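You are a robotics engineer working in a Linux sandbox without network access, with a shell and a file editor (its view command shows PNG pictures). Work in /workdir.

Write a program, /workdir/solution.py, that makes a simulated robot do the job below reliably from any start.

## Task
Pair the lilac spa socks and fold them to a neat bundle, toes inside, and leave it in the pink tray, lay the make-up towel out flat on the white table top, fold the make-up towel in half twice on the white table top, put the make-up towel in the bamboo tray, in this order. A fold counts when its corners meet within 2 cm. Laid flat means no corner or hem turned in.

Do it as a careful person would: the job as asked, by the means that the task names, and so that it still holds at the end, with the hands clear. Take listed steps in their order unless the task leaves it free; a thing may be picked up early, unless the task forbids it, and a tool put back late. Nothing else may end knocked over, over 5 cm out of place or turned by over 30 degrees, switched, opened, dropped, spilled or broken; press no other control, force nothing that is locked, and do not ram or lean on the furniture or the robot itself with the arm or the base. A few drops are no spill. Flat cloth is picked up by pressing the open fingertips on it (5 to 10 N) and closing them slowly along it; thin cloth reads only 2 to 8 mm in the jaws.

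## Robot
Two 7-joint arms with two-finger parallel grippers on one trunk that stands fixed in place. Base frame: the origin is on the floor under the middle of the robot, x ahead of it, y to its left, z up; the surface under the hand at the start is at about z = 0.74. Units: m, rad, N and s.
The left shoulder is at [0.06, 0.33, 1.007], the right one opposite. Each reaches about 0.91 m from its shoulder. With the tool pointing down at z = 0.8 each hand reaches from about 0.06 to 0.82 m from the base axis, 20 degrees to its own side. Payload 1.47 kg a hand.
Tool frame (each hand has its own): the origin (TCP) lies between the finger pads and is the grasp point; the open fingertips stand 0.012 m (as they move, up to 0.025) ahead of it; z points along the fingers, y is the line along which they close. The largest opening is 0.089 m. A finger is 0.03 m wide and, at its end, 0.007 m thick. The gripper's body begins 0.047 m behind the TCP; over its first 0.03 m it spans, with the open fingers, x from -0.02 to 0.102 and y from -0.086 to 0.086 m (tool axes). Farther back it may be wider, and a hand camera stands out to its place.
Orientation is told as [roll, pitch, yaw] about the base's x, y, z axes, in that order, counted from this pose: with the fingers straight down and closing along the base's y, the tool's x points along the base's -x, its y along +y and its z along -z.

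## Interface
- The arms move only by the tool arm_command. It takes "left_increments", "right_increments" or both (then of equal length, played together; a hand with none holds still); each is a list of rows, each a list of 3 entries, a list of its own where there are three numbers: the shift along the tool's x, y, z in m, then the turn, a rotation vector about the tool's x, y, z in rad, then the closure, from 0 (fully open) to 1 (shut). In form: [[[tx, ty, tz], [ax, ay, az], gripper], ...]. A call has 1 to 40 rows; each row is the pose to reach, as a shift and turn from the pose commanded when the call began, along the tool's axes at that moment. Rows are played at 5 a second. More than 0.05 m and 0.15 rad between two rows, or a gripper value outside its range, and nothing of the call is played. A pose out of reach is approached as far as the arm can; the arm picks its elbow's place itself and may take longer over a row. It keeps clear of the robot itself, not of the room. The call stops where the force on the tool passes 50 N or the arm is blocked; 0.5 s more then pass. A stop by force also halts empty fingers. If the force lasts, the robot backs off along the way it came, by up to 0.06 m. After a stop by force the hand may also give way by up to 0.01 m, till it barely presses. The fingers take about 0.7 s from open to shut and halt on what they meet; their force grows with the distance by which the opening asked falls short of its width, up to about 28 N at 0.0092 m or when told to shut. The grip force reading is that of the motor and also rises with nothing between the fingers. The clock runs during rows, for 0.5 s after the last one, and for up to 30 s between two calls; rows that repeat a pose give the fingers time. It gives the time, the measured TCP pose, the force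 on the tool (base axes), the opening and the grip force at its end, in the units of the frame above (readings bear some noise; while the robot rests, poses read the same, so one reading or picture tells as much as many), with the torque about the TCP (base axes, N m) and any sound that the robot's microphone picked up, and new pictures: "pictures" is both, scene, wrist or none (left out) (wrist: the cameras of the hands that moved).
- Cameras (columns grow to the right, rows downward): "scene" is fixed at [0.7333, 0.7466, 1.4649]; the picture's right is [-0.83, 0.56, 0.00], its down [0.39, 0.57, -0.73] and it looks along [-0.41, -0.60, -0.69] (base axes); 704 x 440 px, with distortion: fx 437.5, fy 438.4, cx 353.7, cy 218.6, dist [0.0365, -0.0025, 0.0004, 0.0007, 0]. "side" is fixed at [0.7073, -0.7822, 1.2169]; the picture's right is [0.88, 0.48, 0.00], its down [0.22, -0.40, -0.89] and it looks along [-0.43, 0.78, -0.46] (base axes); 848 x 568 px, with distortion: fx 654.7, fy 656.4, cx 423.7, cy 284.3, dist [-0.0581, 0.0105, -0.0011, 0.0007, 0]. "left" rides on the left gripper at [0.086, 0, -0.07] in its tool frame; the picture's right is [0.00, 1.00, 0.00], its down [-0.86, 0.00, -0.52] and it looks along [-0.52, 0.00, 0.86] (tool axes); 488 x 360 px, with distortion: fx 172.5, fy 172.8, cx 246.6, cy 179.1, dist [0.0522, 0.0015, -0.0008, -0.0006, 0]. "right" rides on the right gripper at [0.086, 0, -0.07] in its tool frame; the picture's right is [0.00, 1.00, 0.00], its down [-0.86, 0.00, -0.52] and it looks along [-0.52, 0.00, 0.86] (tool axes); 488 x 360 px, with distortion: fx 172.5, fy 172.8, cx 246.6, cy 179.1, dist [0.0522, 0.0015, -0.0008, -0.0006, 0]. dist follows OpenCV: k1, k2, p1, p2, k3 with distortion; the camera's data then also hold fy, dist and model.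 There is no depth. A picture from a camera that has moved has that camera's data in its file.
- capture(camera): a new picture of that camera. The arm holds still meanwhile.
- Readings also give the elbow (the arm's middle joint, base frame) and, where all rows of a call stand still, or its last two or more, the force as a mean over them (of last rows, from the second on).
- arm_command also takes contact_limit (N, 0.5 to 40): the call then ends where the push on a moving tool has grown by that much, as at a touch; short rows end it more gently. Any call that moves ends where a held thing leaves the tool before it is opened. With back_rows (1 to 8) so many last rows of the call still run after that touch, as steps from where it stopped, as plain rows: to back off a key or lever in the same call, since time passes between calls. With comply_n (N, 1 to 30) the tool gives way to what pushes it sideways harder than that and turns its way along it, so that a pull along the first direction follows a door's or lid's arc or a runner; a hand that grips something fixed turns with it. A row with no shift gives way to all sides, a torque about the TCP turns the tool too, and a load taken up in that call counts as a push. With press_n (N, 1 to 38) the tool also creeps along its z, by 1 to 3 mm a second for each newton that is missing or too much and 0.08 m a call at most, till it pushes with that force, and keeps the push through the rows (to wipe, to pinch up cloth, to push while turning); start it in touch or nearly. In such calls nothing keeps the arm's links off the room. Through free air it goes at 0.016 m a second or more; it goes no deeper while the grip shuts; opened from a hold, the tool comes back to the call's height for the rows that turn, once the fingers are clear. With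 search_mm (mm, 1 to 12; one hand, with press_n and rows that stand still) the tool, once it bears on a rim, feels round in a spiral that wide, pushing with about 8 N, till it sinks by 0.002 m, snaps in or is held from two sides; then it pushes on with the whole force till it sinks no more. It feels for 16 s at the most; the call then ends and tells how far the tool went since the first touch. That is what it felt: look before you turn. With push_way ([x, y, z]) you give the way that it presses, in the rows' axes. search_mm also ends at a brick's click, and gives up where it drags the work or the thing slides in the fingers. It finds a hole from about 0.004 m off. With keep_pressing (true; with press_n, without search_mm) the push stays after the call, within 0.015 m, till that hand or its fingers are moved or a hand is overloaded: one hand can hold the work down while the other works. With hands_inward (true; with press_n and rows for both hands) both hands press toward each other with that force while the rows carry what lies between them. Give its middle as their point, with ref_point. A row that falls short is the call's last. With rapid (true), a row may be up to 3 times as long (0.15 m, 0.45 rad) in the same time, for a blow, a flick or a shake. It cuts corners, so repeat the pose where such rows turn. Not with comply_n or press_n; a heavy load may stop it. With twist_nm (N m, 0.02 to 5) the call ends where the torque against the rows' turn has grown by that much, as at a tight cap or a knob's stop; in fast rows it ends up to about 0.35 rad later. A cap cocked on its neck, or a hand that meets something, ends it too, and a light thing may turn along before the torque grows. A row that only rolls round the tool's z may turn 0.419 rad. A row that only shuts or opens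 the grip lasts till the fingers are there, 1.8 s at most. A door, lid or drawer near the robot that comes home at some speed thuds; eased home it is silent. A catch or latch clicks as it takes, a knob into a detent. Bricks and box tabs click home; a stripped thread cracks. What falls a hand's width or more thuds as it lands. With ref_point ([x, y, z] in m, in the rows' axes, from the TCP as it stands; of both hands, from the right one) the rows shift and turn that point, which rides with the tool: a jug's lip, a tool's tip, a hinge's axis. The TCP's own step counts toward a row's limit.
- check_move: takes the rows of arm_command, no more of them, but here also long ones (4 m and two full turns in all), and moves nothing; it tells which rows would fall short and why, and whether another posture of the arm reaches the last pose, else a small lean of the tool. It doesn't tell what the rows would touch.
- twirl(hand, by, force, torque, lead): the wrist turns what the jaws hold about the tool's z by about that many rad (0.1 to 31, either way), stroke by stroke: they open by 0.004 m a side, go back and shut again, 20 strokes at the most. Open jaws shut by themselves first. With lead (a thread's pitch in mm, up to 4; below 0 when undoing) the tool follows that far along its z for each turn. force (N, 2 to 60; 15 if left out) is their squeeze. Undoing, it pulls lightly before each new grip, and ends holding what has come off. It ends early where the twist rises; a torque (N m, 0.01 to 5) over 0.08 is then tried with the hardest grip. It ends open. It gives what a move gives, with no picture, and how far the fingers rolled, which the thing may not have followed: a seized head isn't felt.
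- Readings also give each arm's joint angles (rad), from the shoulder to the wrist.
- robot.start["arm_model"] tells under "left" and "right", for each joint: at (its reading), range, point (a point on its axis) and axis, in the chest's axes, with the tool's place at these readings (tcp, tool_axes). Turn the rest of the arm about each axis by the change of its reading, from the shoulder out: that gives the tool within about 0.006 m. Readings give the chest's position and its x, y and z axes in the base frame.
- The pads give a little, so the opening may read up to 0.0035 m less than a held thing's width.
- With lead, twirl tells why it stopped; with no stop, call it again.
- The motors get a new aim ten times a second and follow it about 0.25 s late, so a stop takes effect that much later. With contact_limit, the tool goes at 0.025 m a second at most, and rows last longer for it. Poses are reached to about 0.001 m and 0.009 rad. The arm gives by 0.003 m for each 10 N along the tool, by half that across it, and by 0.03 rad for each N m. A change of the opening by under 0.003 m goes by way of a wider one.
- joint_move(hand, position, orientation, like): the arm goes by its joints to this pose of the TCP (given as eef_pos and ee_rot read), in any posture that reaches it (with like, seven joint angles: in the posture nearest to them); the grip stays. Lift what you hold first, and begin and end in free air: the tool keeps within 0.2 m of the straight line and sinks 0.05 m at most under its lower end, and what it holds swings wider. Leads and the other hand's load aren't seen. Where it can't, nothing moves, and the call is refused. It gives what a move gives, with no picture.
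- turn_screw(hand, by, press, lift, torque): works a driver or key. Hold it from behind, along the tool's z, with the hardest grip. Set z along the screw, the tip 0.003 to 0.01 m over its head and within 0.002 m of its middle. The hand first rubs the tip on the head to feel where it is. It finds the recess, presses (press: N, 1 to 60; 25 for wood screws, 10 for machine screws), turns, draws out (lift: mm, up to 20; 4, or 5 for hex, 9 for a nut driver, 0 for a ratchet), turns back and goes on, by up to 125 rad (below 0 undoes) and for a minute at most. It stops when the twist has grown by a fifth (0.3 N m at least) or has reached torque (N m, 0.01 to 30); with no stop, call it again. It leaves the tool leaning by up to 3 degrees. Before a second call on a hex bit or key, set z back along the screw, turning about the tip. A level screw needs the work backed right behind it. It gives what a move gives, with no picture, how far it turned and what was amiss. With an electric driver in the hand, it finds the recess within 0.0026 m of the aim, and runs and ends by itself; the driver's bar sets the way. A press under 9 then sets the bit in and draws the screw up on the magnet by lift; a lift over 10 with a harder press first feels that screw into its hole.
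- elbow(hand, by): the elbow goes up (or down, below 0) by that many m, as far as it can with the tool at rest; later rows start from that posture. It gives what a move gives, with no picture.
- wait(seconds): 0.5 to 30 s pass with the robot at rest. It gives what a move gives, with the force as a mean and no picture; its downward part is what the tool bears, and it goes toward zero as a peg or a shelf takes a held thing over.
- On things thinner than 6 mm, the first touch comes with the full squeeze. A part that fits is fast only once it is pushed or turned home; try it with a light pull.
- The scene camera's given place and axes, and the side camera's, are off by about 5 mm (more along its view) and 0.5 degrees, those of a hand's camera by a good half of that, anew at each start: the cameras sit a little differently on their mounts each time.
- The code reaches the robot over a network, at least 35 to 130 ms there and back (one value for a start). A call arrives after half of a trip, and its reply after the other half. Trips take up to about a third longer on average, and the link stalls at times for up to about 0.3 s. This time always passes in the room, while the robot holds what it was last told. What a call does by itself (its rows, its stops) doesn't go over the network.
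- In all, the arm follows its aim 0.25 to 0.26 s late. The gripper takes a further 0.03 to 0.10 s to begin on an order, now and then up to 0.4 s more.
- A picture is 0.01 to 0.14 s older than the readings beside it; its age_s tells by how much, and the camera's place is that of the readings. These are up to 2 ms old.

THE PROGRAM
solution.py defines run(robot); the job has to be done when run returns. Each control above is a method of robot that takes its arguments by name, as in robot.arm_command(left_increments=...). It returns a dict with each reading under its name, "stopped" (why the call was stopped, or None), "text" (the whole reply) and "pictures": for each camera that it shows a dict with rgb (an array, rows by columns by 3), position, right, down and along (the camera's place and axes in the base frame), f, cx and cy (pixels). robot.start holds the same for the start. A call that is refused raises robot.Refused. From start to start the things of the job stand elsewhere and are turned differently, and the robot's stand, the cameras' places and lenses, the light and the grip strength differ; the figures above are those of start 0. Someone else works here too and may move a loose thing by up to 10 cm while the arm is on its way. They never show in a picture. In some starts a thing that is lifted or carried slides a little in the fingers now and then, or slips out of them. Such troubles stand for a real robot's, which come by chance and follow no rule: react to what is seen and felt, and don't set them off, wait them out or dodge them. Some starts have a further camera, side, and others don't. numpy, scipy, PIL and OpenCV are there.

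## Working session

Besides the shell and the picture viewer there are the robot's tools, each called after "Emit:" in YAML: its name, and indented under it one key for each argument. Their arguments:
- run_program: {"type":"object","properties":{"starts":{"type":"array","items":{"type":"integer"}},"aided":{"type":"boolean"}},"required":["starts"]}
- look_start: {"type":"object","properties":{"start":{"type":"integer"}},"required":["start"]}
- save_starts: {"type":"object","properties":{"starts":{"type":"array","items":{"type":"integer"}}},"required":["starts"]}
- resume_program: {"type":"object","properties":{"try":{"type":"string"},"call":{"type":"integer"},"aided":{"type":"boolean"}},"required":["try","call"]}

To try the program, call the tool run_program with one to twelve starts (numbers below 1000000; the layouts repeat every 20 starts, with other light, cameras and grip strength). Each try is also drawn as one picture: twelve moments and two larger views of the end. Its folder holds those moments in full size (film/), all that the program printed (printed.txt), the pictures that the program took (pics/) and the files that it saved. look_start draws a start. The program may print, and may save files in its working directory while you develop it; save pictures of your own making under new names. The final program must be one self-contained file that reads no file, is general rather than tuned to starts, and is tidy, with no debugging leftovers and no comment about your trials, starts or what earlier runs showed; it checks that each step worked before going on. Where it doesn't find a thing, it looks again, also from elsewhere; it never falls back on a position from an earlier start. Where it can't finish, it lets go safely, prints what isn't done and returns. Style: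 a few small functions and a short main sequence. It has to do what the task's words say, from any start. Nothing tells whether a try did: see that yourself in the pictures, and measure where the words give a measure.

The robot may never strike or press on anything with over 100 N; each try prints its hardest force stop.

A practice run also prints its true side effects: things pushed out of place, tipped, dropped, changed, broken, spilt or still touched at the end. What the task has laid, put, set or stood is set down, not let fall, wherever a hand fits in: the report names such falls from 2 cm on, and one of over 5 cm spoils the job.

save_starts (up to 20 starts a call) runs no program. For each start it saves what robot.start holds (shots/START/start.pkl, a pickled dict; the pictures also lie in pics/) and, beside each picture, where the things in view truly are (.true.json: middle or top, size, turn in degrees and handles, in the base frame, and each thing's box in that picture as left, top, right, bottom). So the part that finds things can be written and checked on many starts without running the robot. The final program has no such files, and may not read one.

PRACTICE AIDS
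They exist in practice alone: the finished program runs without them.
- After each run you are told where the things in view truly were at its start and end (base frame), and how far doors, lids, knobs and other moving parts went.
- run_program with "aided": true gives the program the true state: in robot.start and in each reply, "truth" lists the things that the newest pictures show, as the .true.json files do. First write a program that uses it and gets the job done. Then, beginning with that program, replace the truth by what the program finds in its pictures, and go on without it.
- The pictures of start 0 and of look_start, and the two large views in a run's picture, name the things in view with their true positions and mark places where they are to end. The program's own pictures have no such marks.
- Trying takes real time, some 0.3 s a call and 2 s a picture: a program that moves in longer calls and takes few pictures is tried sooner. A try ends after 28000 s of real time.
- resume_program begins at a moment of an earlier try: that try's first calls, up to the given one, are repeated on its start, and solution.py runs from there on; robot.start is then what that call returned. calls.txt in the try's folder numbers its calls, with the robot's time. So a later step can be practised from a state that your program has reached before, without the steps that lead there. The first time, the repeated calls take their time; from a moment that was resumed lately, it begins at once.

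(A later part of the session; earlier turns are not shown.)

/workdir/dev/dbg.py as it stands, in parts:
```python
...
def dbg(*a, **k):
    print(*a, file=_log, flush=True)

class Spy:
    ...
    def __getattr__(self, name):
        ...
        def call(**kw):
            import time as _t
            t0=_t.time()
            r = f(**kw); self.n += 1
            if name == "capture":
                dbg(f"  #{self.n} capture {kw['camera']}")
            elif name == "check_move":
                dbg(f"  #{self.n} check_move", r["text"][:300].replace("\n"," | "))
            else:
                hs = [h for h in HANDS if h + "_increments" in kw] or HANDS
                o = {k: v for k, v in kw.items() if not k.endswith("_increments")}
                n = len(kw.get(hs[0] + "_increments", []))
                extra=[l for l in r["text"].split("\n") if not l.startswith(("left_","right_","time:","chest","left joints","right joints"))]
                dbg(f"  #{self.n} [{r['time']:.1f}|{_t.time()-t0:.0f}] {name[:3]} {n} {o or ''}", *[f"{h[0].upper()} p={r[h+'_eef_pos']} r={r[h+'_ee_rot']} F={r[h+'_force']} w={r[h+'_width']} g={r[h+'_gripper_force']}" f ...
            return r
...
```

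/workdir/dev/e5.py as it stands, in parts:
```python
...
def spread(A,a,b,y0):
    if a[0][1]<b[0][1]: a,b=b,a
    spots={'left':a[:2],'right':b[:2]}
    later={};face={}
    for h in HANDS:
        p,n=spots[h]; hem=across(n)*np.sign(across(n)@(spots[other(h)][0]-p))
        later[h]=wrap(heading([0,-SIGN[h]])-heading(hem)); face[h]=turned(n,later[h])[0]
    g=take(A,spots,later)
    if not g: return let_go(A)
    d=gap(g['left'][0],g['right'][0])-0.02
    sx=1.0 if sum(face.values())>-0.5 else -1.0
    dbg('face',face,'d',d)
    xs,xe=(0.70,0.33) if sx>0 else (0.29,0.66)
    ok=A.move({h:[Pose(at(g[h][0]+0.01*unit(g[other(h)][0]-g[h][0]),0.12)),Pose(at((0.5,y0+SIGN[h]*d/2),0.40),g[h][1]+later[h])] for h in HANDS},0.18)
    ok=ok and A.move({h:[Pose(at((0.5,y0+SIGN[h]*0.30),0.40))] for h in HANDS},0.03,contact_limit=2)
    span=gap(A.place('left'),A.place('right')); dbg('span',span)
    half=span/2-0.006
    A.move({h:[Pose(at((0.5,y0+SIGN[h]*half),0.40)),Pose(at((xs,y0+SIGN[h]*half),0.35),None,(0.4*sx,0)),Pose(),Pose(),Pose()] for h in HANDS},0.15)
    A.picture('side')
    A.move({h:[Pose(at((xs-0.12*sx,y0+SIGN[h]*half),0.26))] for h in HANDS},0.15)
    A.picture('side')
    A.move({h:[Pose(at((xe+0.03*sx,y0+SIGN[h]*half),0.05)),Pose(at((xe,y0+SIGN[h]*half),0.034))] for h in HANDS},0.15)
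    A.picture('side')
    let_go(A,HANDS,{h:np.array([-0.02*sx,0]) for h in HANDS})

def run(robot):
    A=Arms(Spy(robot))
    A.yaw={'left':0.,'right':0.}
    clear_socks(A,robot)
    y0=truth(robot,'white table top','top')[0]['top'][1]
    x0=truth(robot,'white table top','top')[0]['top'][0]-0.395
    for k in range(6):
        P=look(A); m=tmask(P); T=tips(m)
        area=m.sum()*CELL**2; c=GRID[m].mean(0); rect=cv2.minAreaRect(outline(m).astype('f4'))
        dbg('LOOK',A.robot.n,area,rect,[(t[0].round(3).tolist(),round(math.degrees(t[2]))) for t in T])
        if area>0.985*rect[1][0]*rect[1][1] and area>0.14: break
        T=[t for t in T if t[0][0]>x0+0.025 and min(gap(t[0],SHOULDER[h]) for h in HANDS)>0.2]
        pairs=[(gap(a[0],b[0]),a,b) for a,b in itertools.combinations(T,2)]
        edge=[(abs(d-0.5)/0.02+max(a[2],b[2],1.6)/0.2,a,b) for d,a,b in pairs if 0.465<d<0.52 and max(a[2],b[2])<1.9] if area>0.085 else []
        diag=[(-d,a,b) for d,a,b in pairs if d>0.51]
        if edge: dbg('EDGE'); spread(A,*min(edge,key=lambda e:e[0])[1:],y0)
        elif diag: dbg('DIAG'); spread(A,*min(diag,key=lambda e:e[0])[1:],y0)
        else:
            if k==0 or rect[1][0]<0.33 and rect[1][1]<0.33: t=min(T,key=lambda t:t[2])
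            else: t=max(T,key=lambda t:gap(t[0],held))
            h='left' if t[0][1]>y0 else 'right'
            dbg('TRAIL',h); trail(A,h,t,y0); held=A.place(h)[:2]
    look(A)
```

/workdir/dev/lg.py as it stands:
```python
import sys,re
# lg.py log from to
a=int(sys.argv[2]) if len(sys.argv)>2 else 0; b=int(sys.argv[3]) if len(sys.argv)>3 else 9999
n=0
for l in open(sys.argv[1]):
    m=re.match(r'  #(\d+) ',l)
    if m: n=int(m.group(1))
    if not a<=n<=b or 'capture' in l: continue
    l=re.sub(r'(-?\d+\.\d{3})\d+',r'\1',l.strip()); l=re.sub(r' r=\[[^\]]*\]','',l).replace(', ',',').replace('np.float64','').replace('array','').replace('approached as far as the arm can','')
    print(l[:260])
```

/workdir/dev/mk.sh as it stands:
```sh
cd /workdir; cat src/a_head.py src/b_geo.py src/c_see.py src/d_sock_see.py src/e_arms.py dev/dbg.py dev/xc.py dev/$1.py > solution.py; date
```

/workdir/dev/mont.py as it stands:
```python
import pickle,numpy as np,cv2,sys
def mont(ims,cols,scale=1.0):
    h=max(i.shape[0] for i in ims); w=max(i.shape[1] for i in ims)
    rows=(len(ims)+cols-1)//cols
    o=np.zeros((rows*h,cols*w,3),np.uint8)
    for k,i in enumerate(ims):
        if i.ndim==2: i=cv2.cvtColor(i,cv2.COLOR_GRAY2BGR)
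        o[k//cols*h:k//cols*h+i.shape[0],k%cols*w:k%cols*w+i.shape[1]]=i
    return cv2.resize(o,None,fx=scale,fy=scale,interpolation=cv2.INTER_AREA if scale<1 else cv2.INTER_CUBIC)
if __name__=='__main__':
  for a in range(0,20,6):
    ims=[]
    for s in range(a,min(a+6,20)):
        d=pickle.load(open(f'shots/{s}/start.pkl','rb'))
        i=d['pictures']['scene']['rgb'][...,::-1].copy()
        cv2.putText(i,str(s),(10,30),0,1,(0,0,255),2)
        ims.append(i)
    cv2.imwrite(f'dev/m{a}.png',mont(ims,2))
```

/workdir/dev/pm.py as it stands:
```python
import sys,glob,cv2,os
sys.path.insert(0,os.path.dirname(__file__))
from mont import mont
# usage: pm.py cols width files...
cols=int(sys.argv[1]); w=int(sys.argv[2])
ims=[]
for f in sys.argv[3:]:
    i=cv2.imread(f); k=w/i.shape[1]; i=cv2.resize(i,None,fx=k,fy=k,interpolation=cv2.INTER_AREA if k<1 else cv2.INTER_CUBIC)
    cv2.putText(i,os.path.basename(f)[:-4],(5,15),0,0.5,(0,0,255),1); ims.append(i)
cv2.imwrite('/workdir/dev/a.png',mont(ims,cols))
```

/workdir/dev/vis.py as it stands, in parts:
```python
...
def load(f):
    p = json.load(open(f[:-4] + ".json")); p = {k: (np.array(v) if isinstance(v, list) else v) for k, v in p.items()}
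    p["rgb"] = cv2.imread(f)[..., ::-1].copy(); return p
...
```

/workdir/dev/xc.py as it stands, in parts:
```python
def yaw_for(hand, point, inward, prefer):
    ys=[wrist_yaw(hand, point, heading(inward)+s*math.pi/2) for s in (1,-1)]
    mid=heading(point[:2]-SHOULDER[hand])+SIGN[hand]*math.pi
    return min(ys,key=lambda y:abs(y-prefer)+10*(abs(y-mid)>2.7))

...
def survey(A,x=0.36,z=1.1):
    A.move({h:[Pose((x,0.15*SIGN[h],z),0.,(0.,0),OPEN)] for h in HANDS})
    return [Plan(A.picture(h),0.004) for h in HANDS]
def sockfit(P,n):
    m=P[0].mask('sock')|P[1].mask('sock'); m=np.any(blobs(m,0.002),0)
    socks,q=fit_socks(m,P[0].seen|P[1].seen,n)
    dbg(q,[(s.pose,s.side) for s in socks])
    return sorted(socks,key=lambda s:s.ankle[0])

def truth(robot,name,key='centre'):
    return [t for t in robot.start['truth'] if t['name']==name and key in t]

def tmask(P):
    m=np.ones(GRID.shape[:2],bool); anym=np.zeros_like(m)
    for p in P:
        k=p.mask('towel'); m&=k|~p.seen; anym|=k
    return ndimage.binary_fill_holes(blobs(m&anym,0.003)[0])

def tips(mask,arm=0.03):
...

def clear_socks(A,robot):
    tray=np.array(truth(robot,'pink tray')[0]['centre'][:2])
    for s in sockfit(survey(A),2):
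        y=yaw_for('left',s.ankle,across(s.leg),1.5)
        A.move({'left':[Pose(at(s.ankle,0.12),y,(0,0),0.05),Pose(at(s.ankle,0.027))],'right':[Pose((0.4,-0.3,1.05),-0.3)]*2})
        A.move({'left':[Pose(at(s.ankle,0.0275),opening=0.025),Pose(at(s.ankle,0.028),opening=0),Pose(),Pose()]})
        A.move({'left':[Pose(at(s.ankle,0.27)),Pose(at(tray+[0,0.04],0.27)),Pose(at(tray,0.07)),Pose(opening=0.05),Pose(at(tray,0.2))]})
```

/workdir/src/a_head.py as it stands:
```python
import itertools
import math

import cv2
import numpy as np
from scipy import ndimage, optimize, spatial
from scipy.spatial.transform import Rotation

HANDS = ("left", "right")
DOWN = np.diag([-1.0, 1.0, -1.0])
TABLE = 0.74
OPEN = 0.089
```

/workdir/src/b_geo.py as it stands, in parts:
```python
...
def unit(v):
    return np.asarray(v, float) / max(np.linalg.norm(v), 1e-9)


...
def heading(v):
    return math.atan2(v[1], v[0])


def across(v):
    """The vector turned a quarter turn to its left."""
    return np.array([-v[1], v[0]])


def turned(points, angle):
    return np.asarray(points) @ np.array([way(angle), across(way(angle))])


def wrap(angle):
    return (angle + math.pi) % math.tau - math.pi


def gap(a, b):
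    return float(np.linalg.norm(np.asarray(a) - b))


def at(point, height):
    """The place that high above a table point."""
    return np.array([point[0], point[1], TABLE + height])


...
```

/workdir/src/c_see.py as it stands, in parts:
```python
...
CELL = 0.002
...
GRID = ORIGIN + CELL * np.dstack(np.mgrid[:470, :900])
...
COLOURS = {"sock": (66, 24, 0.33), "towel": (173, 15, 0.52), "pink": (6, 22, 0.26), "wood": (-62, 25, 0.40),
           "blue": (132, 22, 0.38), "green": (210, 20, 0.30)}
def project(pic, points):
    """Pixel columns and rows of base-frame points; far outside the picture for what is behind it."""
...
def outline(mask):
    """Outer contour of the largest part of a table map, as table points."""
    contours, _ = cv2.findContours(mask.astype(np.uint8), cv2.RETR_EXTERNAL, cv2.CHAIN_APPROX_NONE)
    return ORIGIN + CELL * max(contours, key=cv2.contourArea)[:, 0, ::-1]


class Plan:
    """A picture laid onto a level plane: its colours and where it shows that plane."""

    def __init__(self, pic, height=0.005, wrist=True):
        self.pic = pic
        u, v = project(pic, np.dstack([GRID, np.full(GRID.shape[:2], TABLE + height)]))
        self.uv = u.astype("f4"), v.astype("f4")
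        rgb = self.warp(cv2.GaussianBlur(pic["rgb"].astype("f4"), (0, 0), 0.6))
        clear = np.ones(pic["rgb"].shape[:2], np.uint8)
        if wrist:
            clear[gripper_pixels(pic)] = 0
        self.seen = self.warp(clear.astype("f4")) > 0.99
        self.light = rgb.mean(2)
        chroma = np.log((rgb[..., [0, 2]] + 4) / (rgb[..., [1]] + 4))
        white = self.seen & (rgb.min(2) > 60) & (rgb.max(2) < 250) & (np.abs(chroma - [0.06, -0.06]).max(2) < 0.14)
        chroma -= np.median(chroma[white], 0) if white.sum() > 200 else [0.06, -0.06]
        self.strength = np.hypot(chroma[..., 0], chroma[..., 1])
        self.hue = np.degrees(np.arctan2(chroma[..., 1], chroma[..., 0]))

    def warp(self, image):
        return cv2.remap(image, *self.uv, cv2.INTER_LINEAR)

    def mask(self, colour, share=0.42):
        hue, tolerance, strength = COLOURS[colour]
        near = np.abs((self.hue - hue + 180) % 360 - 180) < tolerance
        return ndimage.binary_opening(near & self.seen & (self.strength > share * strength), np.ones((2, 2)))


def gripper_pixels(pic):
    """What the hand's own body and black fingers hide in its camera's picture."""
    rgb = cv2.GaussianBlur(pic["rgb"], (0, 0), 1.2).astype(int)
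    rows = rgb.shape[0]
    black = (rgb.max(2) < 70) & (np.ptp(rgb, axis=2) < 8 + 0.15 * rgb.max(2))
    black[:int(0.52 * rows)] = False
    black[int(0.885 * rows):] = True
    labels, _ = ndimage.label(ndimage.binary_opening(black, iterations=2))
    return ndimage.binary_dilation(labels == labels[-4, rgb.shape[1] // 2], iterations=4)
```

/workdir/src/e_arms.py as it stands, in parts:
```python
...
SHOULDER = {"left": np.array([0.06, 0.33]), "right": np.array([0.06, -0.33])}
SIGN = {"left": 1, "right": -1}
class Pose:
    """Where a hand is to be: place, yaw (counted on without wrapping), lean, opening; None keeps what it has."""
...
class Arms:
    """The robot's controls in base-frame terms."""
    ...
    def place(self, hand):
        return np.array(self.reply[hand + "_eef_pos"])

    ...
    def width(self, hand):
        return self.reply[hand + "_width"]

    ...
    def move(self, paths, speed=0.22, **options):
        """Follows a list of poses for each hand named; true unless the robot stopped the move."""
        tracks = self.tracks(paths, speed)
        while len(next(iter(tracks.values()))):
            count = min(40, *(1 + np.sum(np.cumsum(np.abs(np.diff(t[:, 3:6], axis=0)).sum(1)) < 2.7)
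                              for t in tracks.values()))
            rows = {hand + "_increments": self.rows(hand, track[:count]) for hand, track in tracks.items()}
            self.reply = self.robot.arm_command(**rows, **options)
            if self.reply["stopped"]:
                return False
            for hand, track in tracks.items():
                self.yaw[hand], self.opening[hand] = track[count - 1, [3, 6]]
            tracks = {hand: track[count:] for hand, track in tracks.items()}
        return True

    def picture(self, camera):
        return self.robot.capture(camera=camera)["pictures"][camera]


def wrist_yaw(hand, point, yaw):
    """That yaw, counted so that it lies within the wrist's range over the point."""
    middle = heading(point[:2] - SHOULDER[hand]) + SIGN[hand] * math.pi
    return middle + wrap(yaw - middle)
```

```bash
cd /workdir; python3 - <<'E'
s=open('src/c_see.py').read()
a=s.index('class Plan:'); b=s.index('def gripper_pixels')
s=s[:a]+'''class View:
    """A hand camera's picture: its colours and the pixels that the hand itself doesn't hide."""

    def __init__(self, pic):
        self.pic, self.clear = pic, ~gripper_pixels(pic)
        rgb = cv2.GaussianBlur(pic["rgb"].astype("f4"), (0, 0), 0.6)
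        self.light = rgb.mean(2)
        chroma = np.log((rgb[..., [0, 2]] + 4) / (rgb[..., [1]] + 4))
        white = self.clear & (rgb.min(2) > 60) & (rgb.max(2) < 250) & (np.abs(chroma - [0.06, -0.06]).max(2) < 0.14)
        self.chroma = chroma - (np.median(chroma[white], 0) if white.sum() > 200 else np.float32([0.06, -0.06]))

    def pixels(self, points):
        return tuple(np.float32(part) for part in project(self.pic, points))

    def seen(self, points):
        """Which of a two-dimensional array of places the picture shows."""
        return cv2.remap(self.clear.astype("f4"), *self.pixels(points), cv2.INTER_LINEAR) > 0.99

    def shows(self, colour, points, share=0.42):
        """At which of a two-dimensional array of places the picture has that colour."""
        hue, tolerance, strength = COLOURS[colour]
        red, blue = cv2.split(cv2.remap(self.chroma, *self.pixels(points), cv2.INTER_LINEAR))
        near = np.abs((np.degrees(np.arctan2(blue, red)) - hue + 180) % 360 - 180) < tolerance
        return near & (np.hypot(red, blue) > share * strength) & self.seen(points)


class Plan:
    """A view laid onto a level plane."""

    def __init__(self, pic, height=0.005):
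        self.view, self.points = View(pic), np.dstack([GRID, np.full(GRID.shape[:2], TABLE + height)])
        self.seen = self.view.seen(self.points)

    def mask(self, colour, share=0.42):
        return ndimage.binary_opening(self.view.shows(colour, self.points, share), np.ones((2, 2)))


'''+s[b:]
open('src/c_see.py','w').write(s)
s=open('src/e_arms.py').read()
s=s.replace('''            if self.reply["stopped"]:
                return False
''','''            if self.reply["stopped"] or "out of reach" in self.reply["text"]:
                return False
''')
open('src/e_arms.py','w').write(s)
s=open('dev/dbg.py').read()
s=s.replace('not l.startswith(("left_"','not l.startswith(("stops so far","left_"')
open('dev/dbg.py','w').write(s)
E
cat > dev/e6.py <<'E'
import os
START=int(os.getcwd().split('start')[-1].split('_')[0])
VAR=(START//20)%2
HANG=np.array([0.45,-0.03])

def look(A,z=0.42):
    A.move({h:[Pose(at((0.42,-0.06+0.16*SIGN[h]),z),0.2*SIGN[h],(0.,0),OPEN)] for h in HANDS})
    return [Plan(A.picture(h),0.004) for h in HANDS]

def park(h): return Pose(at((0.36,0.45*SIGN[h]),0.33),1.4*SIGN[h],(0,0))
def other(h): return 'left' if h=='right' else 'right'
def inward(h): return np.array([0.,-SIGN[h]])

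def grip_yaw(A,h,p,n,later=0.0):
    mid=heading(p[:2]-SHOULDER[h])+SIGN[h]*math.pi
    ys=[wrist_yaw(h,p,heading(n)+s*math.pi/2) for s in (1,-1)]
    return min(ys,key=lambda y:max(abs(y-mid),abs(y+later-mid))*3*(max(abs(y-mid),abs(y+later-mid))>2.3)+0.3*abs(y-A.yaw[h]))

def nip(A,grips,width=0.06,force=6,h0=0.036,heap=False):
    A.move({h:[Pose(at(p,h0),y,(0,0),width)]*2 for h,(p,y) in grips.items()},0.15,**({'contact_limit':6} if heap else {}))
    for i in range(6):
        A.move({h:[Pose()]*4 for h in grips},press_n=force)
        if all(A.reply[h+'_force'][2]>0.6*force for h in grips): break
    ws=list(np.arange(width-0.015,0.004,-0.015))+[0,0] if VAR==0 else [0,0]
    A.move({h:[Pose(opening=w) for w in ws] for h in grips},press_n=force)
    A.move({h:[Pose(A.place(h)+[0,0,0.015]),Pose()] for h in grips})
    return all(A.width(h)>0.0012 for h in grips)

def take(A,spots,later={},bite=0.012):
    yaws={h:grip_yaw(A,h,p,n,later.get(h,0)) for h,(p,n) in spots.items()}
    A.move({h:[Pose(at(spots[h][0],0.13),yaws[h],(0,0),0.06)] for h in spots})
    grips={}
    for h,(p,n) in spots.items():
        P=Plan(A.picture(h),0.004); m=P.mask('towel')
        pts=GRID[m&(np.linalg.norm(GRID-p,axis=2)<0.03)]
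        if len(pts)<20: dbg('gone'); return None
        d=(pts-p)@n; q=pts[d<d.min()+0.003].mean(0); dbg('refined',q-p); p=q
        grips[h]=(p+bite*n,yaws[h])
    ok=nip(A,grips)
    for h in grips: A.picture(h)
    return grips if ok else None

def let_go(A,hs=HANDS,away={}):
    A.move({h:[Pose(opening=max(A.opening[h],0.03)),Pose(),Pose(A.place(h)+[*away.get(h,(0,0)),0.03]),Pose(A.place(h)+[*away.get(h,(0,0)),0.10])] for h in hs},0.12)

def top_pose(h):
    out=unit(HANG-SHOULDER[h])
    return Pose(at(HANG,0.72),heading(out)+SIGN[h]*math.pi,1.45*out)
def mid_pose(h,height=0.42):
    return Pose(at(HANG-0.13*inward(h),height),SIGN[h]*3.2,0.9*unit(HANG-SHOULDER[h]))
def spy_pose(h,dx,height=0.25):
    return Pose(at(HANG-0.22*inward(h)+[dx,0],height),SIGN[h]*1.5*math.pi,1.1*inward(h),OPEN)

def lowest(views):
    g=np.mgrid[-0.15:0.15:0.004,-0.15:0.15:0.004,0.04:0.55:0.004]
    pts=np.moveaxis(g,0,-1)+at(HANG,0); flat=pts.reshape(-1,pts.shape[2],3)
    m=np.all([v.shows('towel',flat) for v in views],0).reshape(pts.shape[:3])
    lab,n=ndimage.label(m)
    if not n: return None
    m=lab==1+np.argmax(np.bincount(lab.ravel())[1:])
    P=pts[m]; z=P[:,2].min(); S=P[(P[:,2]>z+0.01)&(P[:,2]<z+0.03)]
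    dbg('LOWEST',len(P),'len',TABLE+0.72-z,'tip',P[P[:,2]<z+0.005].mean(0),'slice',S.mean(0),np.ptp(S,axis=0))
    return np.r_[S.mean(0)[:2],z]

def regrasp(A,up):
    h=other(up); views=[]
    for dx in (-0.1,0.1):
        A.move({h:[spy_pose(h,dx),Pose(),Pose()]}); views.append(View(A.picture(h)))
    if 'side' in A.robot.start['pictures']: A.picture('side')
    tip=lowest(views)
    if tip is None: return None
    g=tip+[0,0,0.018]; d=np.r_[inward(h),0]
    A.move({h:[Pose(g-0.10*d,None,1.25*inward(h))]})
    A.picture(h)
    A.move({h:[Pose(g+0.004*d),Pose(),Pose(opening=0),Pose()]},0.12)
    A.picture(h)
    return TABLE+0.72-tip[2] if A.width(h)>0.001 else 0

def swap(A,up):
    h=other(up); z=A.place(h)[2]-TABLE
    A.move({up:[Pose(at(HANG-0.05*inward(up),0.62)),mid_pose(up,0.42)],h:[Pose(at(HANG-0.08*inward(h),z+0.04)),mid_pose(h,0.42)]})
    A.move({up:[Pose(opening=OPEN),Pose(at(HANG-0.25*inward(up),0.42))]})
    return A.move({h:[top_pose(h)],up:[spy_pose(up,-0.1)]})

def lay(A,y0,span,sx=1.0,lean_in=0.0,xs=0.70,xe=0.33):
    half=span/2
    A.move({h:[Pose(at((xs,y0+SIGN[h]*half),0.33),None,0.4*sx*np.array([1,0])+lean_in*inward(h)),Pose(),Pose(),Pose()] for h in HANDS},0.15)
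    if 'side' in A.robot.start['pictures']: A.picture('side')
    A.move({h:[Pose(at((xs-0.12*sx,y0+SIGN[h]*half),0.25)),Pose(at((xe+0.03*sx,y0+SIGN[h]*half),0.05)),Pose(at((xe,y0+SIGN[h]*half),0.036),None,(0.2*sx,0))] for h in HANDS},0.15)
    if 'side' in A.robot.start['pictures']: A.picture('side')
    let_go(A,HANDS,{h:np.array([-0.015*sx,0.015*SIGN[h]]) for h in HANDS})

def stretch(A,y0):
    A.move({h:[Pose(at((0.5,y0+SIGN[h]*0.31),0.40))] for h in HANDS},0.03,contact_limit=2)
    span=gap(A.place('left'),A.place('right')); dbg('SPAN',span); return span

def hang(A,m,y0):
    d=ndimage.distance_transform_edt(m); p=GRID[np.unravel_index(d.argmax(),d.shape)]
    up='left' if p[1]>0 else 'right'; y=SIGN[up]*math.pi
    A.move({up:[Pose(at(p,0.2),y,(0,0),0.05),Pose(at(p,0.10))],other(up):[spy_pose(other(up),-0.1)]*2})
    if not nip(A,{up:(p,y)},0.05,heap=True): return let_go(A,[up])
    A.move({up:[Pose(at(p+0.3*(HANG-p),0.3)),top_pose(up)]})
    for k in range(5):
        L=regrasp(A,up)
        if L is None: return
        if L==0: A.move({other(up):[Pose(A.place(other(up))-0.1*np.r_[inward(other(up)),0],opening=OPEN)]}); continue
        if L>0.535 and k>0 or k>=3: break
        swap(A,up); up=other(up)
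    h=other(up); z=A.place(h)[2]-TABLE
    A.move({up:[Pose(at(HANG-0.05*inward(up),0.62)),mid_pose(up,0.45)],h:[Pose(at(HANG-0.08*inward(h),z+0.04)),Pose(at(HANG-0.16*inward(h),0.35),None,0.8*inward(h))]})
    A.move({h:[Pose(at((0.5,y0+SIGN[h]*(L/2-0.02)),0.40),SIGN[h]*1.5*math.pi,0.4*inward(h))] for h in HANDS})
    lay(A,y0,stretch(A,y0)-0.012,1.0,0.2)

def spread(A,a,b,y0):
    if a[0][1]<b[0][1]: a,b=b,a
    spots={'left':a[:2],'right':b[:2]}
    later={};face={}
    for h in HANDS:
        p,n=spots[h]; later[h]=wrap(heading([0,-1])-heading(b[0]-a[0])); face[h]=turned(n,later[h])[0]
    g=take(A,spots,later)
    if not g: return let_go(A)
    d=gap(g['left'][0],g['right'][0])-0.05
    sx=1.0 if sum(face.values())>0 else -1.0
    dbg('face',face,'d',d)
    xs,xe=(0.70,0.33) if sx>0 else (0.29,0.66)
    ok=A.move({h:[Pose(at(g[h][0]+0.02*unit(g[other(h)][0]-g[h][0]),0.12)),Pose(at((0.5,y0+SIGN[h]*d/2),0.40),g[h][1]+later[h])] for h in HANDS},0.18)
    lay(A,y0,stretch(A,y0)-0.012,sx,0,xs,xe)

def run(robot):
    A=Arms(Spy(robot))
    A.yaw={'left':0.,'right':0.}
    clear_socks(A,robot)
    y0=truth(robot,'white table top','top')[0]['top'][1]
    x0=truth(robot,'white table top','top')[0]['top'][0]-0.395
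    hung=0
    for k in range(4):
        P=look(A); m=tmask(P); T=tips(m)
        area=m.sum()*CELL**2; c=GRID[m].mean(0); rect=cv2.minAreaRect(outline(m).astype('f4'))
        dbg('LOOK',A.robot.n,area,rect,[(t[0].round(3).tolist(),round(math.degrees(t[2]))) for t in T])
        if area>0.97*rect[1][0]*rect[1][1] and area>0.14 or k==3: break
        pairs=[(gap(a[0],b[0]),a,b) for a,b in itertools.combinations(T,2)]
        edge=[(abs(d-0.5)/0.02+max(a[2],b[2],1.6)/0.2,a,b) for d,a,b in pairs if 0.455<d<0.52 and max(a[2],b[2])<1.9] if area>0.075 else []
        if edge: dbg('EDGE'); spread(A,*min(edge,key=lambda e:e[0])[1:],y0)
        elif hung: break
        else: dbg('HANG'); hang(A,m,y0); hung+=1
E
python3 - <<'E'
s=open('/workdir/dev/xc.py').read()
a=s.index('def clear_socks')
s=s[:a]+'''def clear_socks(A,robot):
    tray=np.array(truth(robot,'pink tray')[0]['centre'][:2])
    for s in sockfit(survey(A),2):
        p=s.ankle+0.04*(s.leg if s.leg[1]>0 else s.foot)
        y=yaw_for('left',p,across(s.leg),1.5); lean=unit(p-SHOULDER['left'])*0.3*(gap(p,SHOULDER['left'])>0.62)
        A.move({'left':[Pose(at(p,0.12),y,lean,0.06),Pose(at(p,0.0255))],'right':[Pose((0.4,-0.3,1.05),-0.3)]*2})
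        A.move({'left':[Pose(at(p,0.0265),opening=0.03),Pose(at(p,0.027),opening=0),Pose()]})
        A.move({'left':[Pose(at(p+0.1*(tray-p),0.1)),Pose(at(p+0.3*(tray-p),0.27)),Pose(at(tray+[0,0.04],0.27),None,(0,0)),Pose(at(tray,0.07)),Pose(opening=0.05),Pose(at(tray,0.2))]})
'''
open('/workdir/dev/xc.py','w').write(s)
E
sh dev/mk.sh e6; python3 -c "import solution"; rm -f log.txt; python3 - <<'E'
import pickle
print([s for s in range(20) if 'side' in pickle.load(open(f'/workdir/shots/{s}/start.pkl','rb'))['pictures']])
E
```

```text
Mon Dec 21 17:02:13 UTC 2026
[0, 1, 2, 3, 4, 5, 6, 7, 8, 9, 10, 11, 12, 13, 14, 15, 16, 17, 18, 19]Traceback (most recent call last):
  File "<string>", line 1, in <module>
    import solution
  File "/workdir/solution.py", line 415, in <module>
    START=int(os.getcwd().split('start')[-1].split('_')[0])
ValueError: invalid literal for int() with base 10: '/workdir'
```

Emit:
run_program:
  starts: [0,3,7,10,25,28,32,34]
  aided: true

```text
start 0: the program crashed; ended at 59 s after 24 calls; force stops 0; side effects: spa towel is still touched; picture: runs/007_start0/film.png
truly, at the start (base frame, m): pink tray top [0.316, 0.382, 0.746], turned -83.0 degrees; lilac spa sock middle [0.583, -0.013, 0.743]; lilac spa sock middle [0.325, 0.016, 0.743]; make-up towel middle [0.328, -0.29, 0.761]; white table top top [0.584, -0.1, 0.74], turned -90.0 degrees; bamboo tray top [0.569, 0.375, 0.746], turned -90.0 degrees; bamboo tray middle [0.569, 0.375, 0.757], turned -90.0 degrees; pink tray middle [0.316, 0.382, 0.757], turned -83.0 degrees
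truly, at the end (base frame, m): lilac spa sock middle [0.308, 0.4, 0.78]; lilac spa sock middle [0.322, 0.391, 0.756]; make-up towel middle [0.497, -0.003, 1.377]; white table top top [0.584, -0.1, 0.74], turned -90.0 degrees; bamboo tray top [0.569, 0.375, 0.746], turned -90.0 degrees; bamboo tray middle [0.569, 0.375, 0.757], turned -90.0 degrees; pink tray middle [0.316, 0.382, 0.757], turned -83.0 degrees
solution.py:475: RuntimeWarning: Mean of empty slice.
  dbg('LOWEST',len(P),'len',TABLE+0.72-z,'tip',P[P[:,2]<z+0.005].mean(0),'slice',S.mean(0),np.ptp(S,axis=0))
  ret = um.true_divide(
Traceback (most recent call last):
  File "solution.py", line 558, in run
    else: dbg('HANG'); hang(A,m,y0); hung+=1
                       ~~~~^^^^^^^^
  File "solution.py", line 517, in hang
    L=regrasp(A,up)
  File "solution.py", line 483, in regrasp
    tip=lowest(views)
  File "solution.py", line 475, in lowest
    dbg('LOWEST',len(P),'len',TABLE+0.72-z,'tip',P[P[:,2]<z+0.005].mean(0),'slice',S.mean(0),np.ptp(S,axis=0))
                                                                                             ~~~~~~^^^^^^^^^^
ValueError: zero-size array to reduction operation maximum which has no identity

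start 3: the program ran to its end; ended at 74 s after 28 calls; force stops 0; side effects: none; picture: runs/007_start3/film.png
truly, at the start (base frame, m): pink tray top [0.361, 0.381, 0.746], turned -85.0 degrees; lilac spa sock middle [0.424, 0.012, 0.743]; lilac spa sock middle [0.634, 0.017, 0.743]; make-up towel middle [0.44, -0.282, 0.762]; white table top top [0.634, -0.1, 0.74], turned -90.0 degrees; bamboo tray top [0.619, 0.375, 0.746], turned -90.0 degrees; pink tray middle [0.361, 0.381, 0.757], turned -85.0 degrees; bamboo tray middle [0.619, 0.375, 0.757], turned -90.0 degrees
truly, at the end (base frame, m): pink tray top [0.361, 0.381, 0.746], turned -85.0 degrees; lilac spa sock middle [0.342, 0.394, 0.759]; lilac spa sock middle [0.356, 0.401, 0.778]; make-up towel middle [0.446, -0.072, 0.767]; white table top top [0.634, -0.1, 0.74], turned -90.0 degrees; bamboo tray top [0.619, 0.375, 0.746], turned -90.0 degrees

start 7: the program ran to its end; ended at 67 s after 28 calls; force stops 0; side effects: none; picture: runs/007_start7/film.png
truly, at the start (base frame, m): pink tray top [0.372, 0.402, 0.746], turned -102.0 degrees; lilac spa sock middle [0.286, 0.047, 0.743]; lilac spa sock middle [0.564, 0.059, 0.743]; make-up towel middle [0.37, -0.296, 0.762]; white table top top [0.584, -0.1, 0.74], turned -90.0 degrees; bamboo tray top [0.77, 0.42, 0.746], turned 123.0 degrees; pink tray middle [0.372, 0.402, 0.757], turned -102.0 degrees
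truly, at the end (base frame, m): lilac spa sock middle [0.379, 0.391, 0.756]; lilac spa sock middle [0.372, 0.4, 0.781]; make-up towel middle [0.479, -0.059, 0.759]; white table top top [0.584, -0.1, 0.74], turned -90.0 degrees; bamboo tray top [0.77, 0.42, 0.746], turned 123.0 degrees

start 10: the program crashed; ended at 58 s after 24 calls; force stops 0; side effects: spa towel is still touched; picture: runs/007_start10/film.png
truly, at the start (base frame, m): pink tray top [0.35, 0.438, 0.746], turned -88.0 degrees; lilac spa sock middle [0.341, 0.145, 0.743]; lilac spa sock middle [0.585, 0.097, 0.743]; make-up towel middle [0.422, -0.197, 0.762]; white table top top [0.634, 0.0, 0.74], turned -90.0 degrees; bamboo tray top [0.619, 0.475, 0.746], turned -90.0 degrees; pink tray middle [0.35, 0.438, 0.757], turned -88.0 degrees; bamboo tray middle [0.619, 0.475, 0.757], turned -90.0 degrees
truly, at the end (base frame, m): pink tray top [0.35, 0.438, 0.746], turned -88.0 degrees; lilac spa sock middle [0.363, 0.439, 0.759]; lilac spa sock middle [0.376, 0.448, 0.781]; make-up towel middle [0.491, 0.004, 1.353]; white table top top [0.634, 0.0, 0.74], turned -90.0 degrees; bamboo tray top [0.619, 0.475, 0.746], turned -90.0 degrees; bamboo tray middle [0.619, 0.475, 0.757], turned -90.0 degrees; pink tray middle [0.35, 0.438, 0.757], turned -88.0 degrees
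solution.py:475: RuntimeWarning: Mean of empty slice.
  dbg('LOWEST',len(P),'len',TABLE+0.72-z,'tip',P[P[:,2]<z+0.005].mean(0),'slice',S.mean(0),np.ptp(S,axis=0))
  ret = um.true_divide(
Traceback (most recent call last):
  File "solution.py", line 558, in run
    else: dbg('HANG'); hang(A,m,y0); hung+=1
                       ~~~~^^^^^^^^
  File "solution.py", line 517, in hang
    L=regrasp(A,up)
  File "solution.py", line 483, in regrasp
    tip=lowest(views)
  File "solution.py", line 475, in lowest
    dbg('LOWEST',len(P),'len',TABLE+0.72-z,'tip',P[P[:,2]<z+0.005].mean(0),'slice',S.mean(0),np.ptp(S,axis=0))
                                                                                             ~~~~~~^^^^^^^^^^
ValueError: zero-size array to reduction operation maximum which has no identity

start 25: the program ran to its end; ended at 71 s after 28 calls; force stops 0; side effects: none; picture: runs/007_start25/film.png
truly, at the start (base frame, m): pink tray top [0.332, 0.287, 0.746], turned -92.0 degrees; lilac spa sock middle [0.373, -0.049, 0.743]; lilac spa sock middle [0.584, -0.047, 0.743]; make-up towel middle [0.348, -0.364, 0.762]; white table top top [0.584, -0.15, 0.74], turned -90.0 degrees; bamboo tray top [0.574, 0.326, 0.746], turned -91.0 degrees; folded blue t-shirt middle [0.388, -0.634, 0.769], turned -89.0 degrees; folded grey t-shirt middle [0.405, -0.629, 0.749], turned -91.0 degrees; pink tray middle [0.332, 0.287, 0.757], turned -92.0 degrees; green t-shirt middle [0.712, -0.59, 0.785]; bamboo tray middle [0.574, 0.326, 0.757], turned -91.0 degrees
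truly, at the end (base frame, m): pink tray top [0.332, 0.287, 0.746], turned -92.0 degrees; lilac spa sock middle [0.333, 0.284, 0.762]; lilac spa sock middle [0.593, -0.048, 0.744]; make-up towel middle [0.452, -0.069, 0.756]; white table top top [0.584, -0.15, 0.74], turned -90.0 degrees; bamboo tray top [0.574, 0.326, 0.746], turned -91.0 degrees

start 28: the program ran to its end; ended at 67 s after 28 calls; force stops 0; side effects: none; picture: runs/007_start28/film.png
truly, at the start (base frame, m): pink tray top [0.37, 0.374, 0.746], turned -96.0 degrees; lilac spa sock middle [0.324, 0.071, 0.743]; lilac spa sock middle [0.584, 0.1, 0.743]; make-up towel middle [0.362, -0.248, 0.761]; white table top top [0.584, -0.05, 0.74], turned -90.0 degrees; bamboo tray top [0.755, 0.486, 0.746], turned -91.0 degrees; green t-shirt middle [0.712, -0.49, 0.785]; folded blue t-shirt middle [0.388, -0.534, 0.769], turned -89.0 degrees; folded grey t-shirt middle [0.405, -0.529, 0.749], turned -91.0 degrees; pink tray middle [0.37, 0.374, 0.757], turned -96.0 degrees
truly, at the end (base frame, m): lilac spa sock middle [0.375, 0.375, 0.755]; lilac spa sock middle [0.384, 0.374, 0.78]; make-up towel middle [0.433, -0.032, 0.761]; white table top top [0.584, -0.05, 0.74], turned -90.0 degrees; bamboo tray top [0.755, 0.486, 0.746], turned -91.0 degrees

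start 32: the program ran to its end; ended at 72 s after 28 calls; force stops 0; side effects: none; picture: runs/007_start32/film.png
truly, at the start (base frame, m): pink tray top [0.35, 0.409, 0.746], turned -90.0 degrees; lilac spa sock middle [0.424, 0.085, 0.743]; lilac spa sock middle [0.633, 0.06, 0.743]; make-up towel middle [0.413, -0.216, 0.761]; white table top top [0.634, -0.05, 0.74], turned -90.0 degrees; bamboo tray top [0.625, 0.433, 0.746], turned -92.0 degrees; bamboo tray middle [0.625, 0.433, 0.757], turned -92.0 degrees; pink tray middle [0.35, 0.409, 0.757], turned -90.0 degrees; folded blue t-shirt middle [0.438, -0.534, 0.769], turned -89.0 degrees; folded grey t-shirt middle [0.455, -0.529, 0.749], turned -91.0 degrees
truly, at the end (base frame, m): pink tray top [0.35, 0.409, 0.746], turned -90.0 degrees; lilac spa sock middle [0.336, 0.429, 0.757]; lilac spa sock middle [0.346, 0.431, 0.778]; make-up towel middle [0.456, -0.064, 0.758]; white table top top [0.634, -0.05, 0.74], turned -90.0 degrees; bamboo tray top [0.625, 0.433, 0.746], turned -92.0 degrees

start 34: the program ran to its end; ended at 71 s after 28 calls; force stops 0; side effects: none; picture: runs/007_start34/film.png
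truly, at the start (base frame, m): pink tray top [0.34, 0.474, 0.746], turned -106.0 degrees; lilac spa sock middle [0.283, 0.133, 0.743]; lilac spa sock middle [0.559, 0.155, 0.743]; make-up towel middle [0.373, -0.199, 0.762]; white table top top [0.584, 0.0, 0.74], turned -90.0 degrees; bamboo tray top [0.704, 0.654, 0.746], turned -81.0 degrees; pink tray middle [0.34, 0.474, 0.757], turned -106.0 degrees
truly, at the end (base frame, m): pink tray top [0.34, 0.474, 0.746], turned -106.0 degrees; lilac spa sock middle [0.339, 0.472, 0.758]; lilac spa sock middle [0.344, 0.483, 0.778]; make-up towel middle [0.504, -0.041, 0.753]; white table top top [0.584, 0.0, 0.74], turned -90.0 degrees; bamboo tray top [0.704, 0.654, 0.746], turned -81.0 degrees
```

```bash
cd /workdir; python3 dev/lg.py runs/007_start3/log.txt 12 30; ls runs/007_start3/pics | grep png | tr '\n' ' '; python3 dev/pm.py 4 420 $(for s in 0 3 10 25; do ls runs/007_start$s/pics/*.png | sed -n '9,12p'; done)
```

```text
LOOK 12 0.033 ((0.434,-0.281),(0.205,0.209),56.309) [([0.313,-0.278],100),([0.469,-0.408],100),([0.528,-0.246],125),([0.503,-0.204],114),([0.397,-0.174],125)]
HANG
#13 [41.2|6] arm 21  L p=[0.385,0.144,1.075] F=[-0.1,0.9,0.2] w=0.088 g=0.1 R p=[0.421,-0.246,1.049] F=[-0.2,-0.6,0.4] w=0.069 g=0.1
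#14 [46.6|6] arm 24  L p=[0.349,0.188,0.989] F=[0.5,0.0,0.1] w=0.088 g=0.1 R p=[0.424,-0.275,0.840] F=[0.1,-0.6,-0.3] w=0.050 g=0.1
#15 [50.0|12] arm 4 {'contact_limit': 6} R p=[0.425,-0.271,0.781] F=[-0.4,-0.4,3.6] w=0.051 g=0.3 stopped in row 4 (right hand): the force on the tool changed by as much as was asked; the commanded pose now lies on the row's line,as far along as the tool got
#16 [51.4|7] arm 4 {'press_n': 6} R p=[0.425,-0.272,0.780] F=[-1.6,0.4,5.5] w=0.051 g=1.0
#17 [53.9|17] arm 5 {'press_n': 6} R p=[0.425,-0.271,0.782] F=[-0.8,1.0,5.9] w=0.010 g=27.9
#18 [54.9|7] arm 2  R p=[0.424,-0.272,0.794] F=[-0.2,0.2,-0.8] w=0.009 g=27.0
#19 [60.0|28] arm 22  R p=[0.451,-0.032,1.461] F=[0.5,-0.5,-0.7] w=0.008 g=21.8
#20 [61.2|6] arm 3  L p=[0.350,0.190,0.989] F=[-0.2,-0.2,0.2] w=0.088 g=0.0
#22 [63.3|9] arm 7  L p=[0.551,0.190,0.990] F=[-0.2,-0.1,0.6] w=0.088 g=0.0
#25 [69.2|19] arm 21  L p=[0.484,0.144,1.075] F=[0.7,0.9,-0.3] w=0.088 g=0.1 R p=[0.437,-0.126,1.310] F=[-0.1,0.3,-1.0] w=0.046 g=0.2
#26 [74.0|6] arm 21  L p=[0.420,0.101,1.160] F=[0.3,0.7,0.1] w=0.088 g=0.1 R p=[0.420,-0.219,1.160] F=[-0.5,-0.4,-0.3] w=0.086 g=0.0
LOOK 28 0.025 ((0.436,-0.068),(0.173,0.220),79.438) [([0.33,-0.11],125),([0.371,-0.144],119),([0.441,-0.138],131),([0.487,-0.165],95),([0.544,-0.088],124),([0.329,-0.046],106)]
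000_left.png 000_right.png 000_scene.png 000_side.png 002_left.png 003_right.png 015_left.png 016_right.png 029_left.png 031_left.png 032_side.png 036_left.png 037_right.png 
```

View /workdir/dev/a.png

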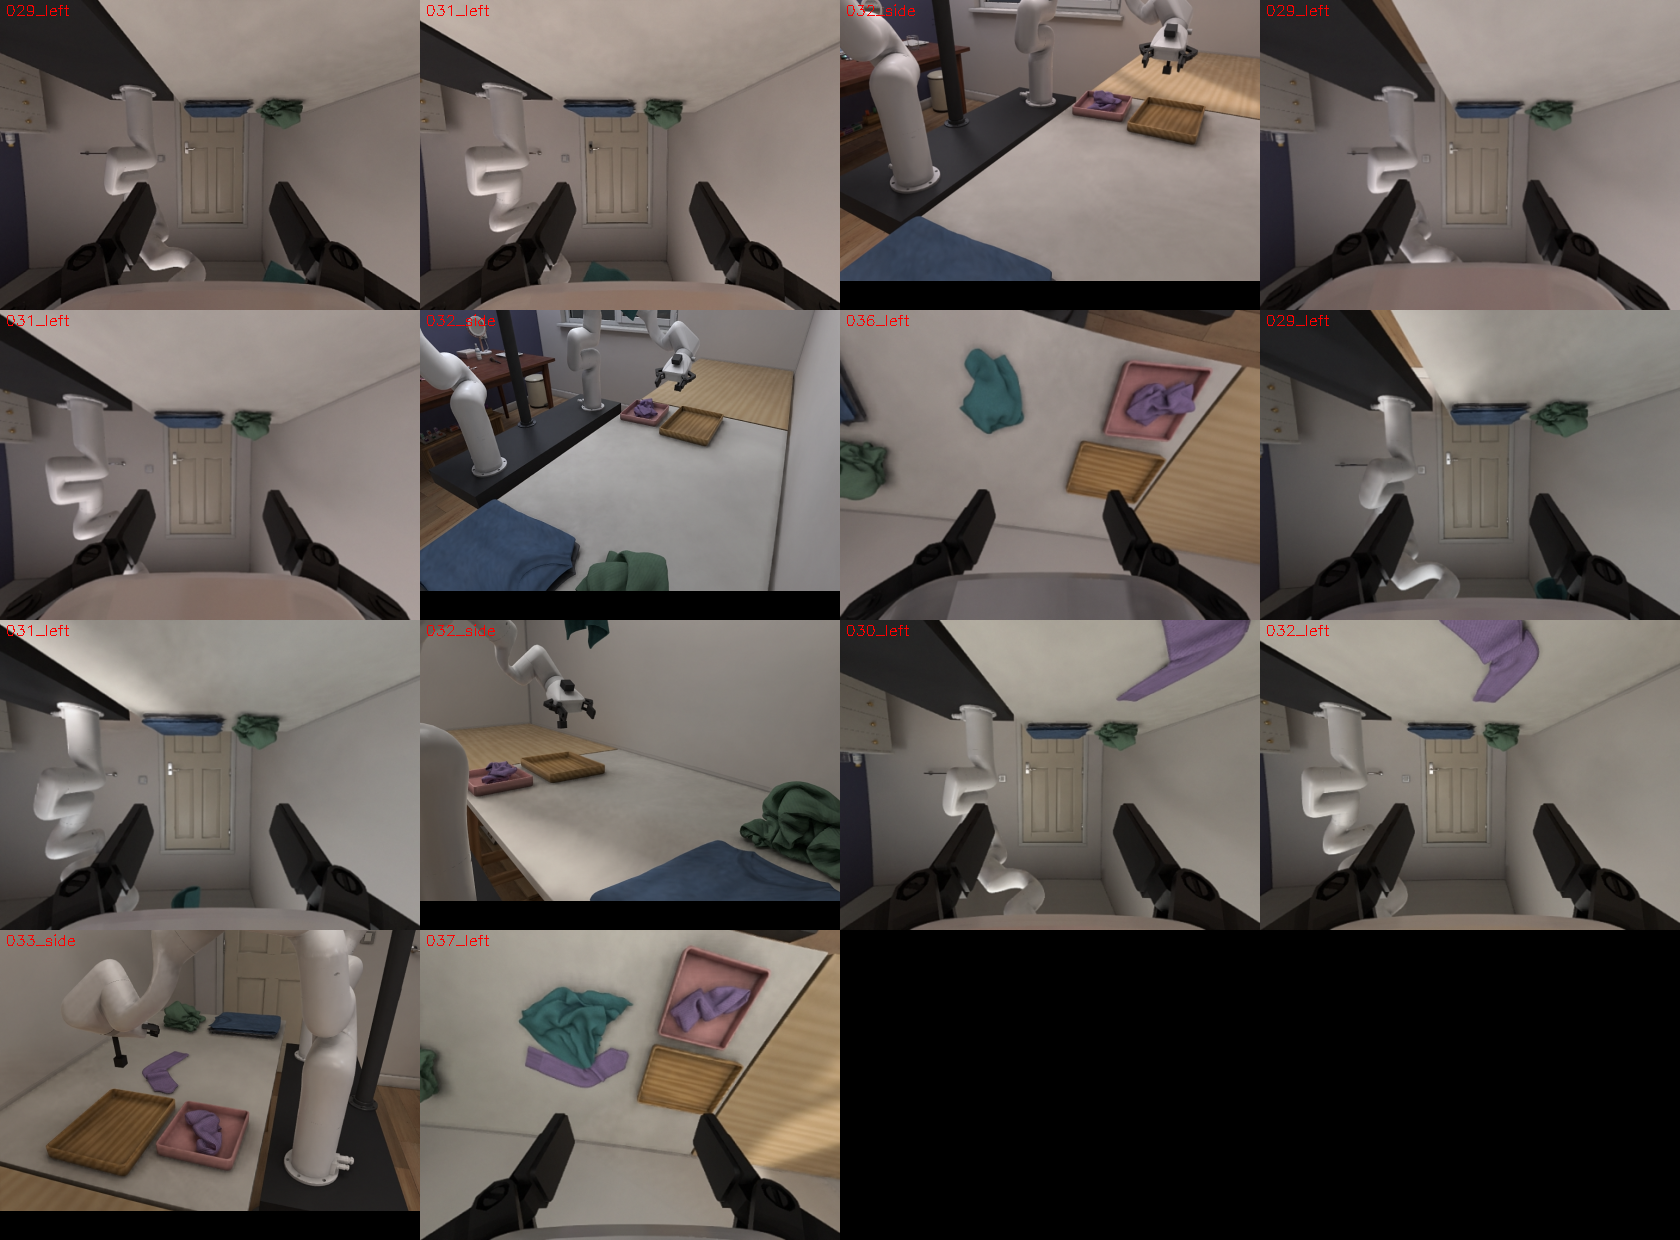

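```bash
cd /workdir; python3 - <<'E'
s=open('dev/e6.py').read()
a=s.index('def mid_pose'); b=s.index('def lay(')
s=s[:a]+'''def mid_pose(h,length,height=0.42):
    return Pose(at(HANG-min(0.14,0.42*length)*inward(h),height),SIGN[h]*3.2,0.9*unit(HANG-SHOULDER[h]))
def spy_pose(h,dx,height=0.42):
    return Pose(at(HANG-0.22*inward(h)+[dx,0],height),SIGN[h]*1.5*math.pi,1.1*inward(h),OPEN)

def lowest(views,ry=0.15):
    g=np.mgrid[-0.15:0.15:0.004,-ry:ry:0.004,0.04:0.70:0.004]
    pts=np.moveaxis(g,0,-1)+at(HANG,0); flat=pts.reshape(-1,pts.shape[2],3)
    m=np.all([v.shows('towel',flat) for v in views],0).reshape(pts.shape[:3])
    lab,n=ndimage.label(m)
    if not n: return None
    m=lab==1+np.argmax(np.bincount(lab.ravel())[1:])
    P=pts[m]; z=P[:,2].min(); S=P[(P[:,2]>z+0.01)&(P[:,2]<z+0.03)]
    if not len(S): return None
    dbg('LOWEST',len(P),'len',TABLE+0.72-z,'tip',P[P[:,2]<z+0.005].mean(0),'slice',S.mean(0),np.ptp(S,axis=0))
    return np.r_[S.mean(0)[:2],z]

def regrasp(A,up):
    h=other(up); views=[]
    A.move({h:[spy_pose(h,0)]})
    tip=lowest([View(A.picture(h))],0.004)
    if tip is None: return None
    for dx in (-0.1,0.1):
        A.move({h:[spy_pose(h,dx,tip[2]-TABLE+0.06),Pose(),Pose()]}); views.append(View(A.picture(h)))
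    tip=lowest(views)
    if tip is None: return None
    g=tip+[0,0,0.018]; d=np.r_[inward(h),0]
    A.move({h:[Pose(g-0.10*d,None,1.25*inward(h))]})
    A.picture('scene')
    A.move({h:[Pose(g+0.004*d),Pose(),Pose(opening=0),Pose()]},0.12)
    A.picture(h)
    return TABLE+0.72-tip[2] if A.width(h)>0.001 else 0

def swap(A,up,L):
    h=other(up)
    A.move({k:[mid_pose(k,L)] for k in HANDS})
    A.move({up:[Pose(opening=OPEN),Pose(at(HANG-0.25*inward(up),0.42))]})
    return A.move({h:[top_pose(h)],up:[spy_pose(up,0)]})

'''+s[b:]
a=s.index('def hang(');b=s.index('    if not nip(A,{up')
s=s[:a]+'''def hang(A,m,y0,T):
    t=min((t for t in T if t[0][1]>y0-0.27 and t[0][0]>0.27),key=lambda t:t[2]); p=t[0]+0.03*t[1]
    up='left' if p[1]>0 else 'right'; y=grip_yaw(A,up,p,across(t[1]))
    A.move({up:[Pose(at(p,0.2),y,(0,0),0.05),Pose(at(p,0.08))],other(up):[spy_pose(other(up),0)]*2})
'''+s[b:]
s=s.replace('swap(A,up); up','swap(A,up,L); up').replace('mid_pose(up,0.45)','mid_pose(up,L,0.45)').replace('hang(A,m,y0); hung','hang(A,m,y0,T); hung')
open('dev/e6.py','w').write(s)
E
sh dev/mk.sh e6
```

```text
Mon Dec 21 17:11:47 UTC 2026
```

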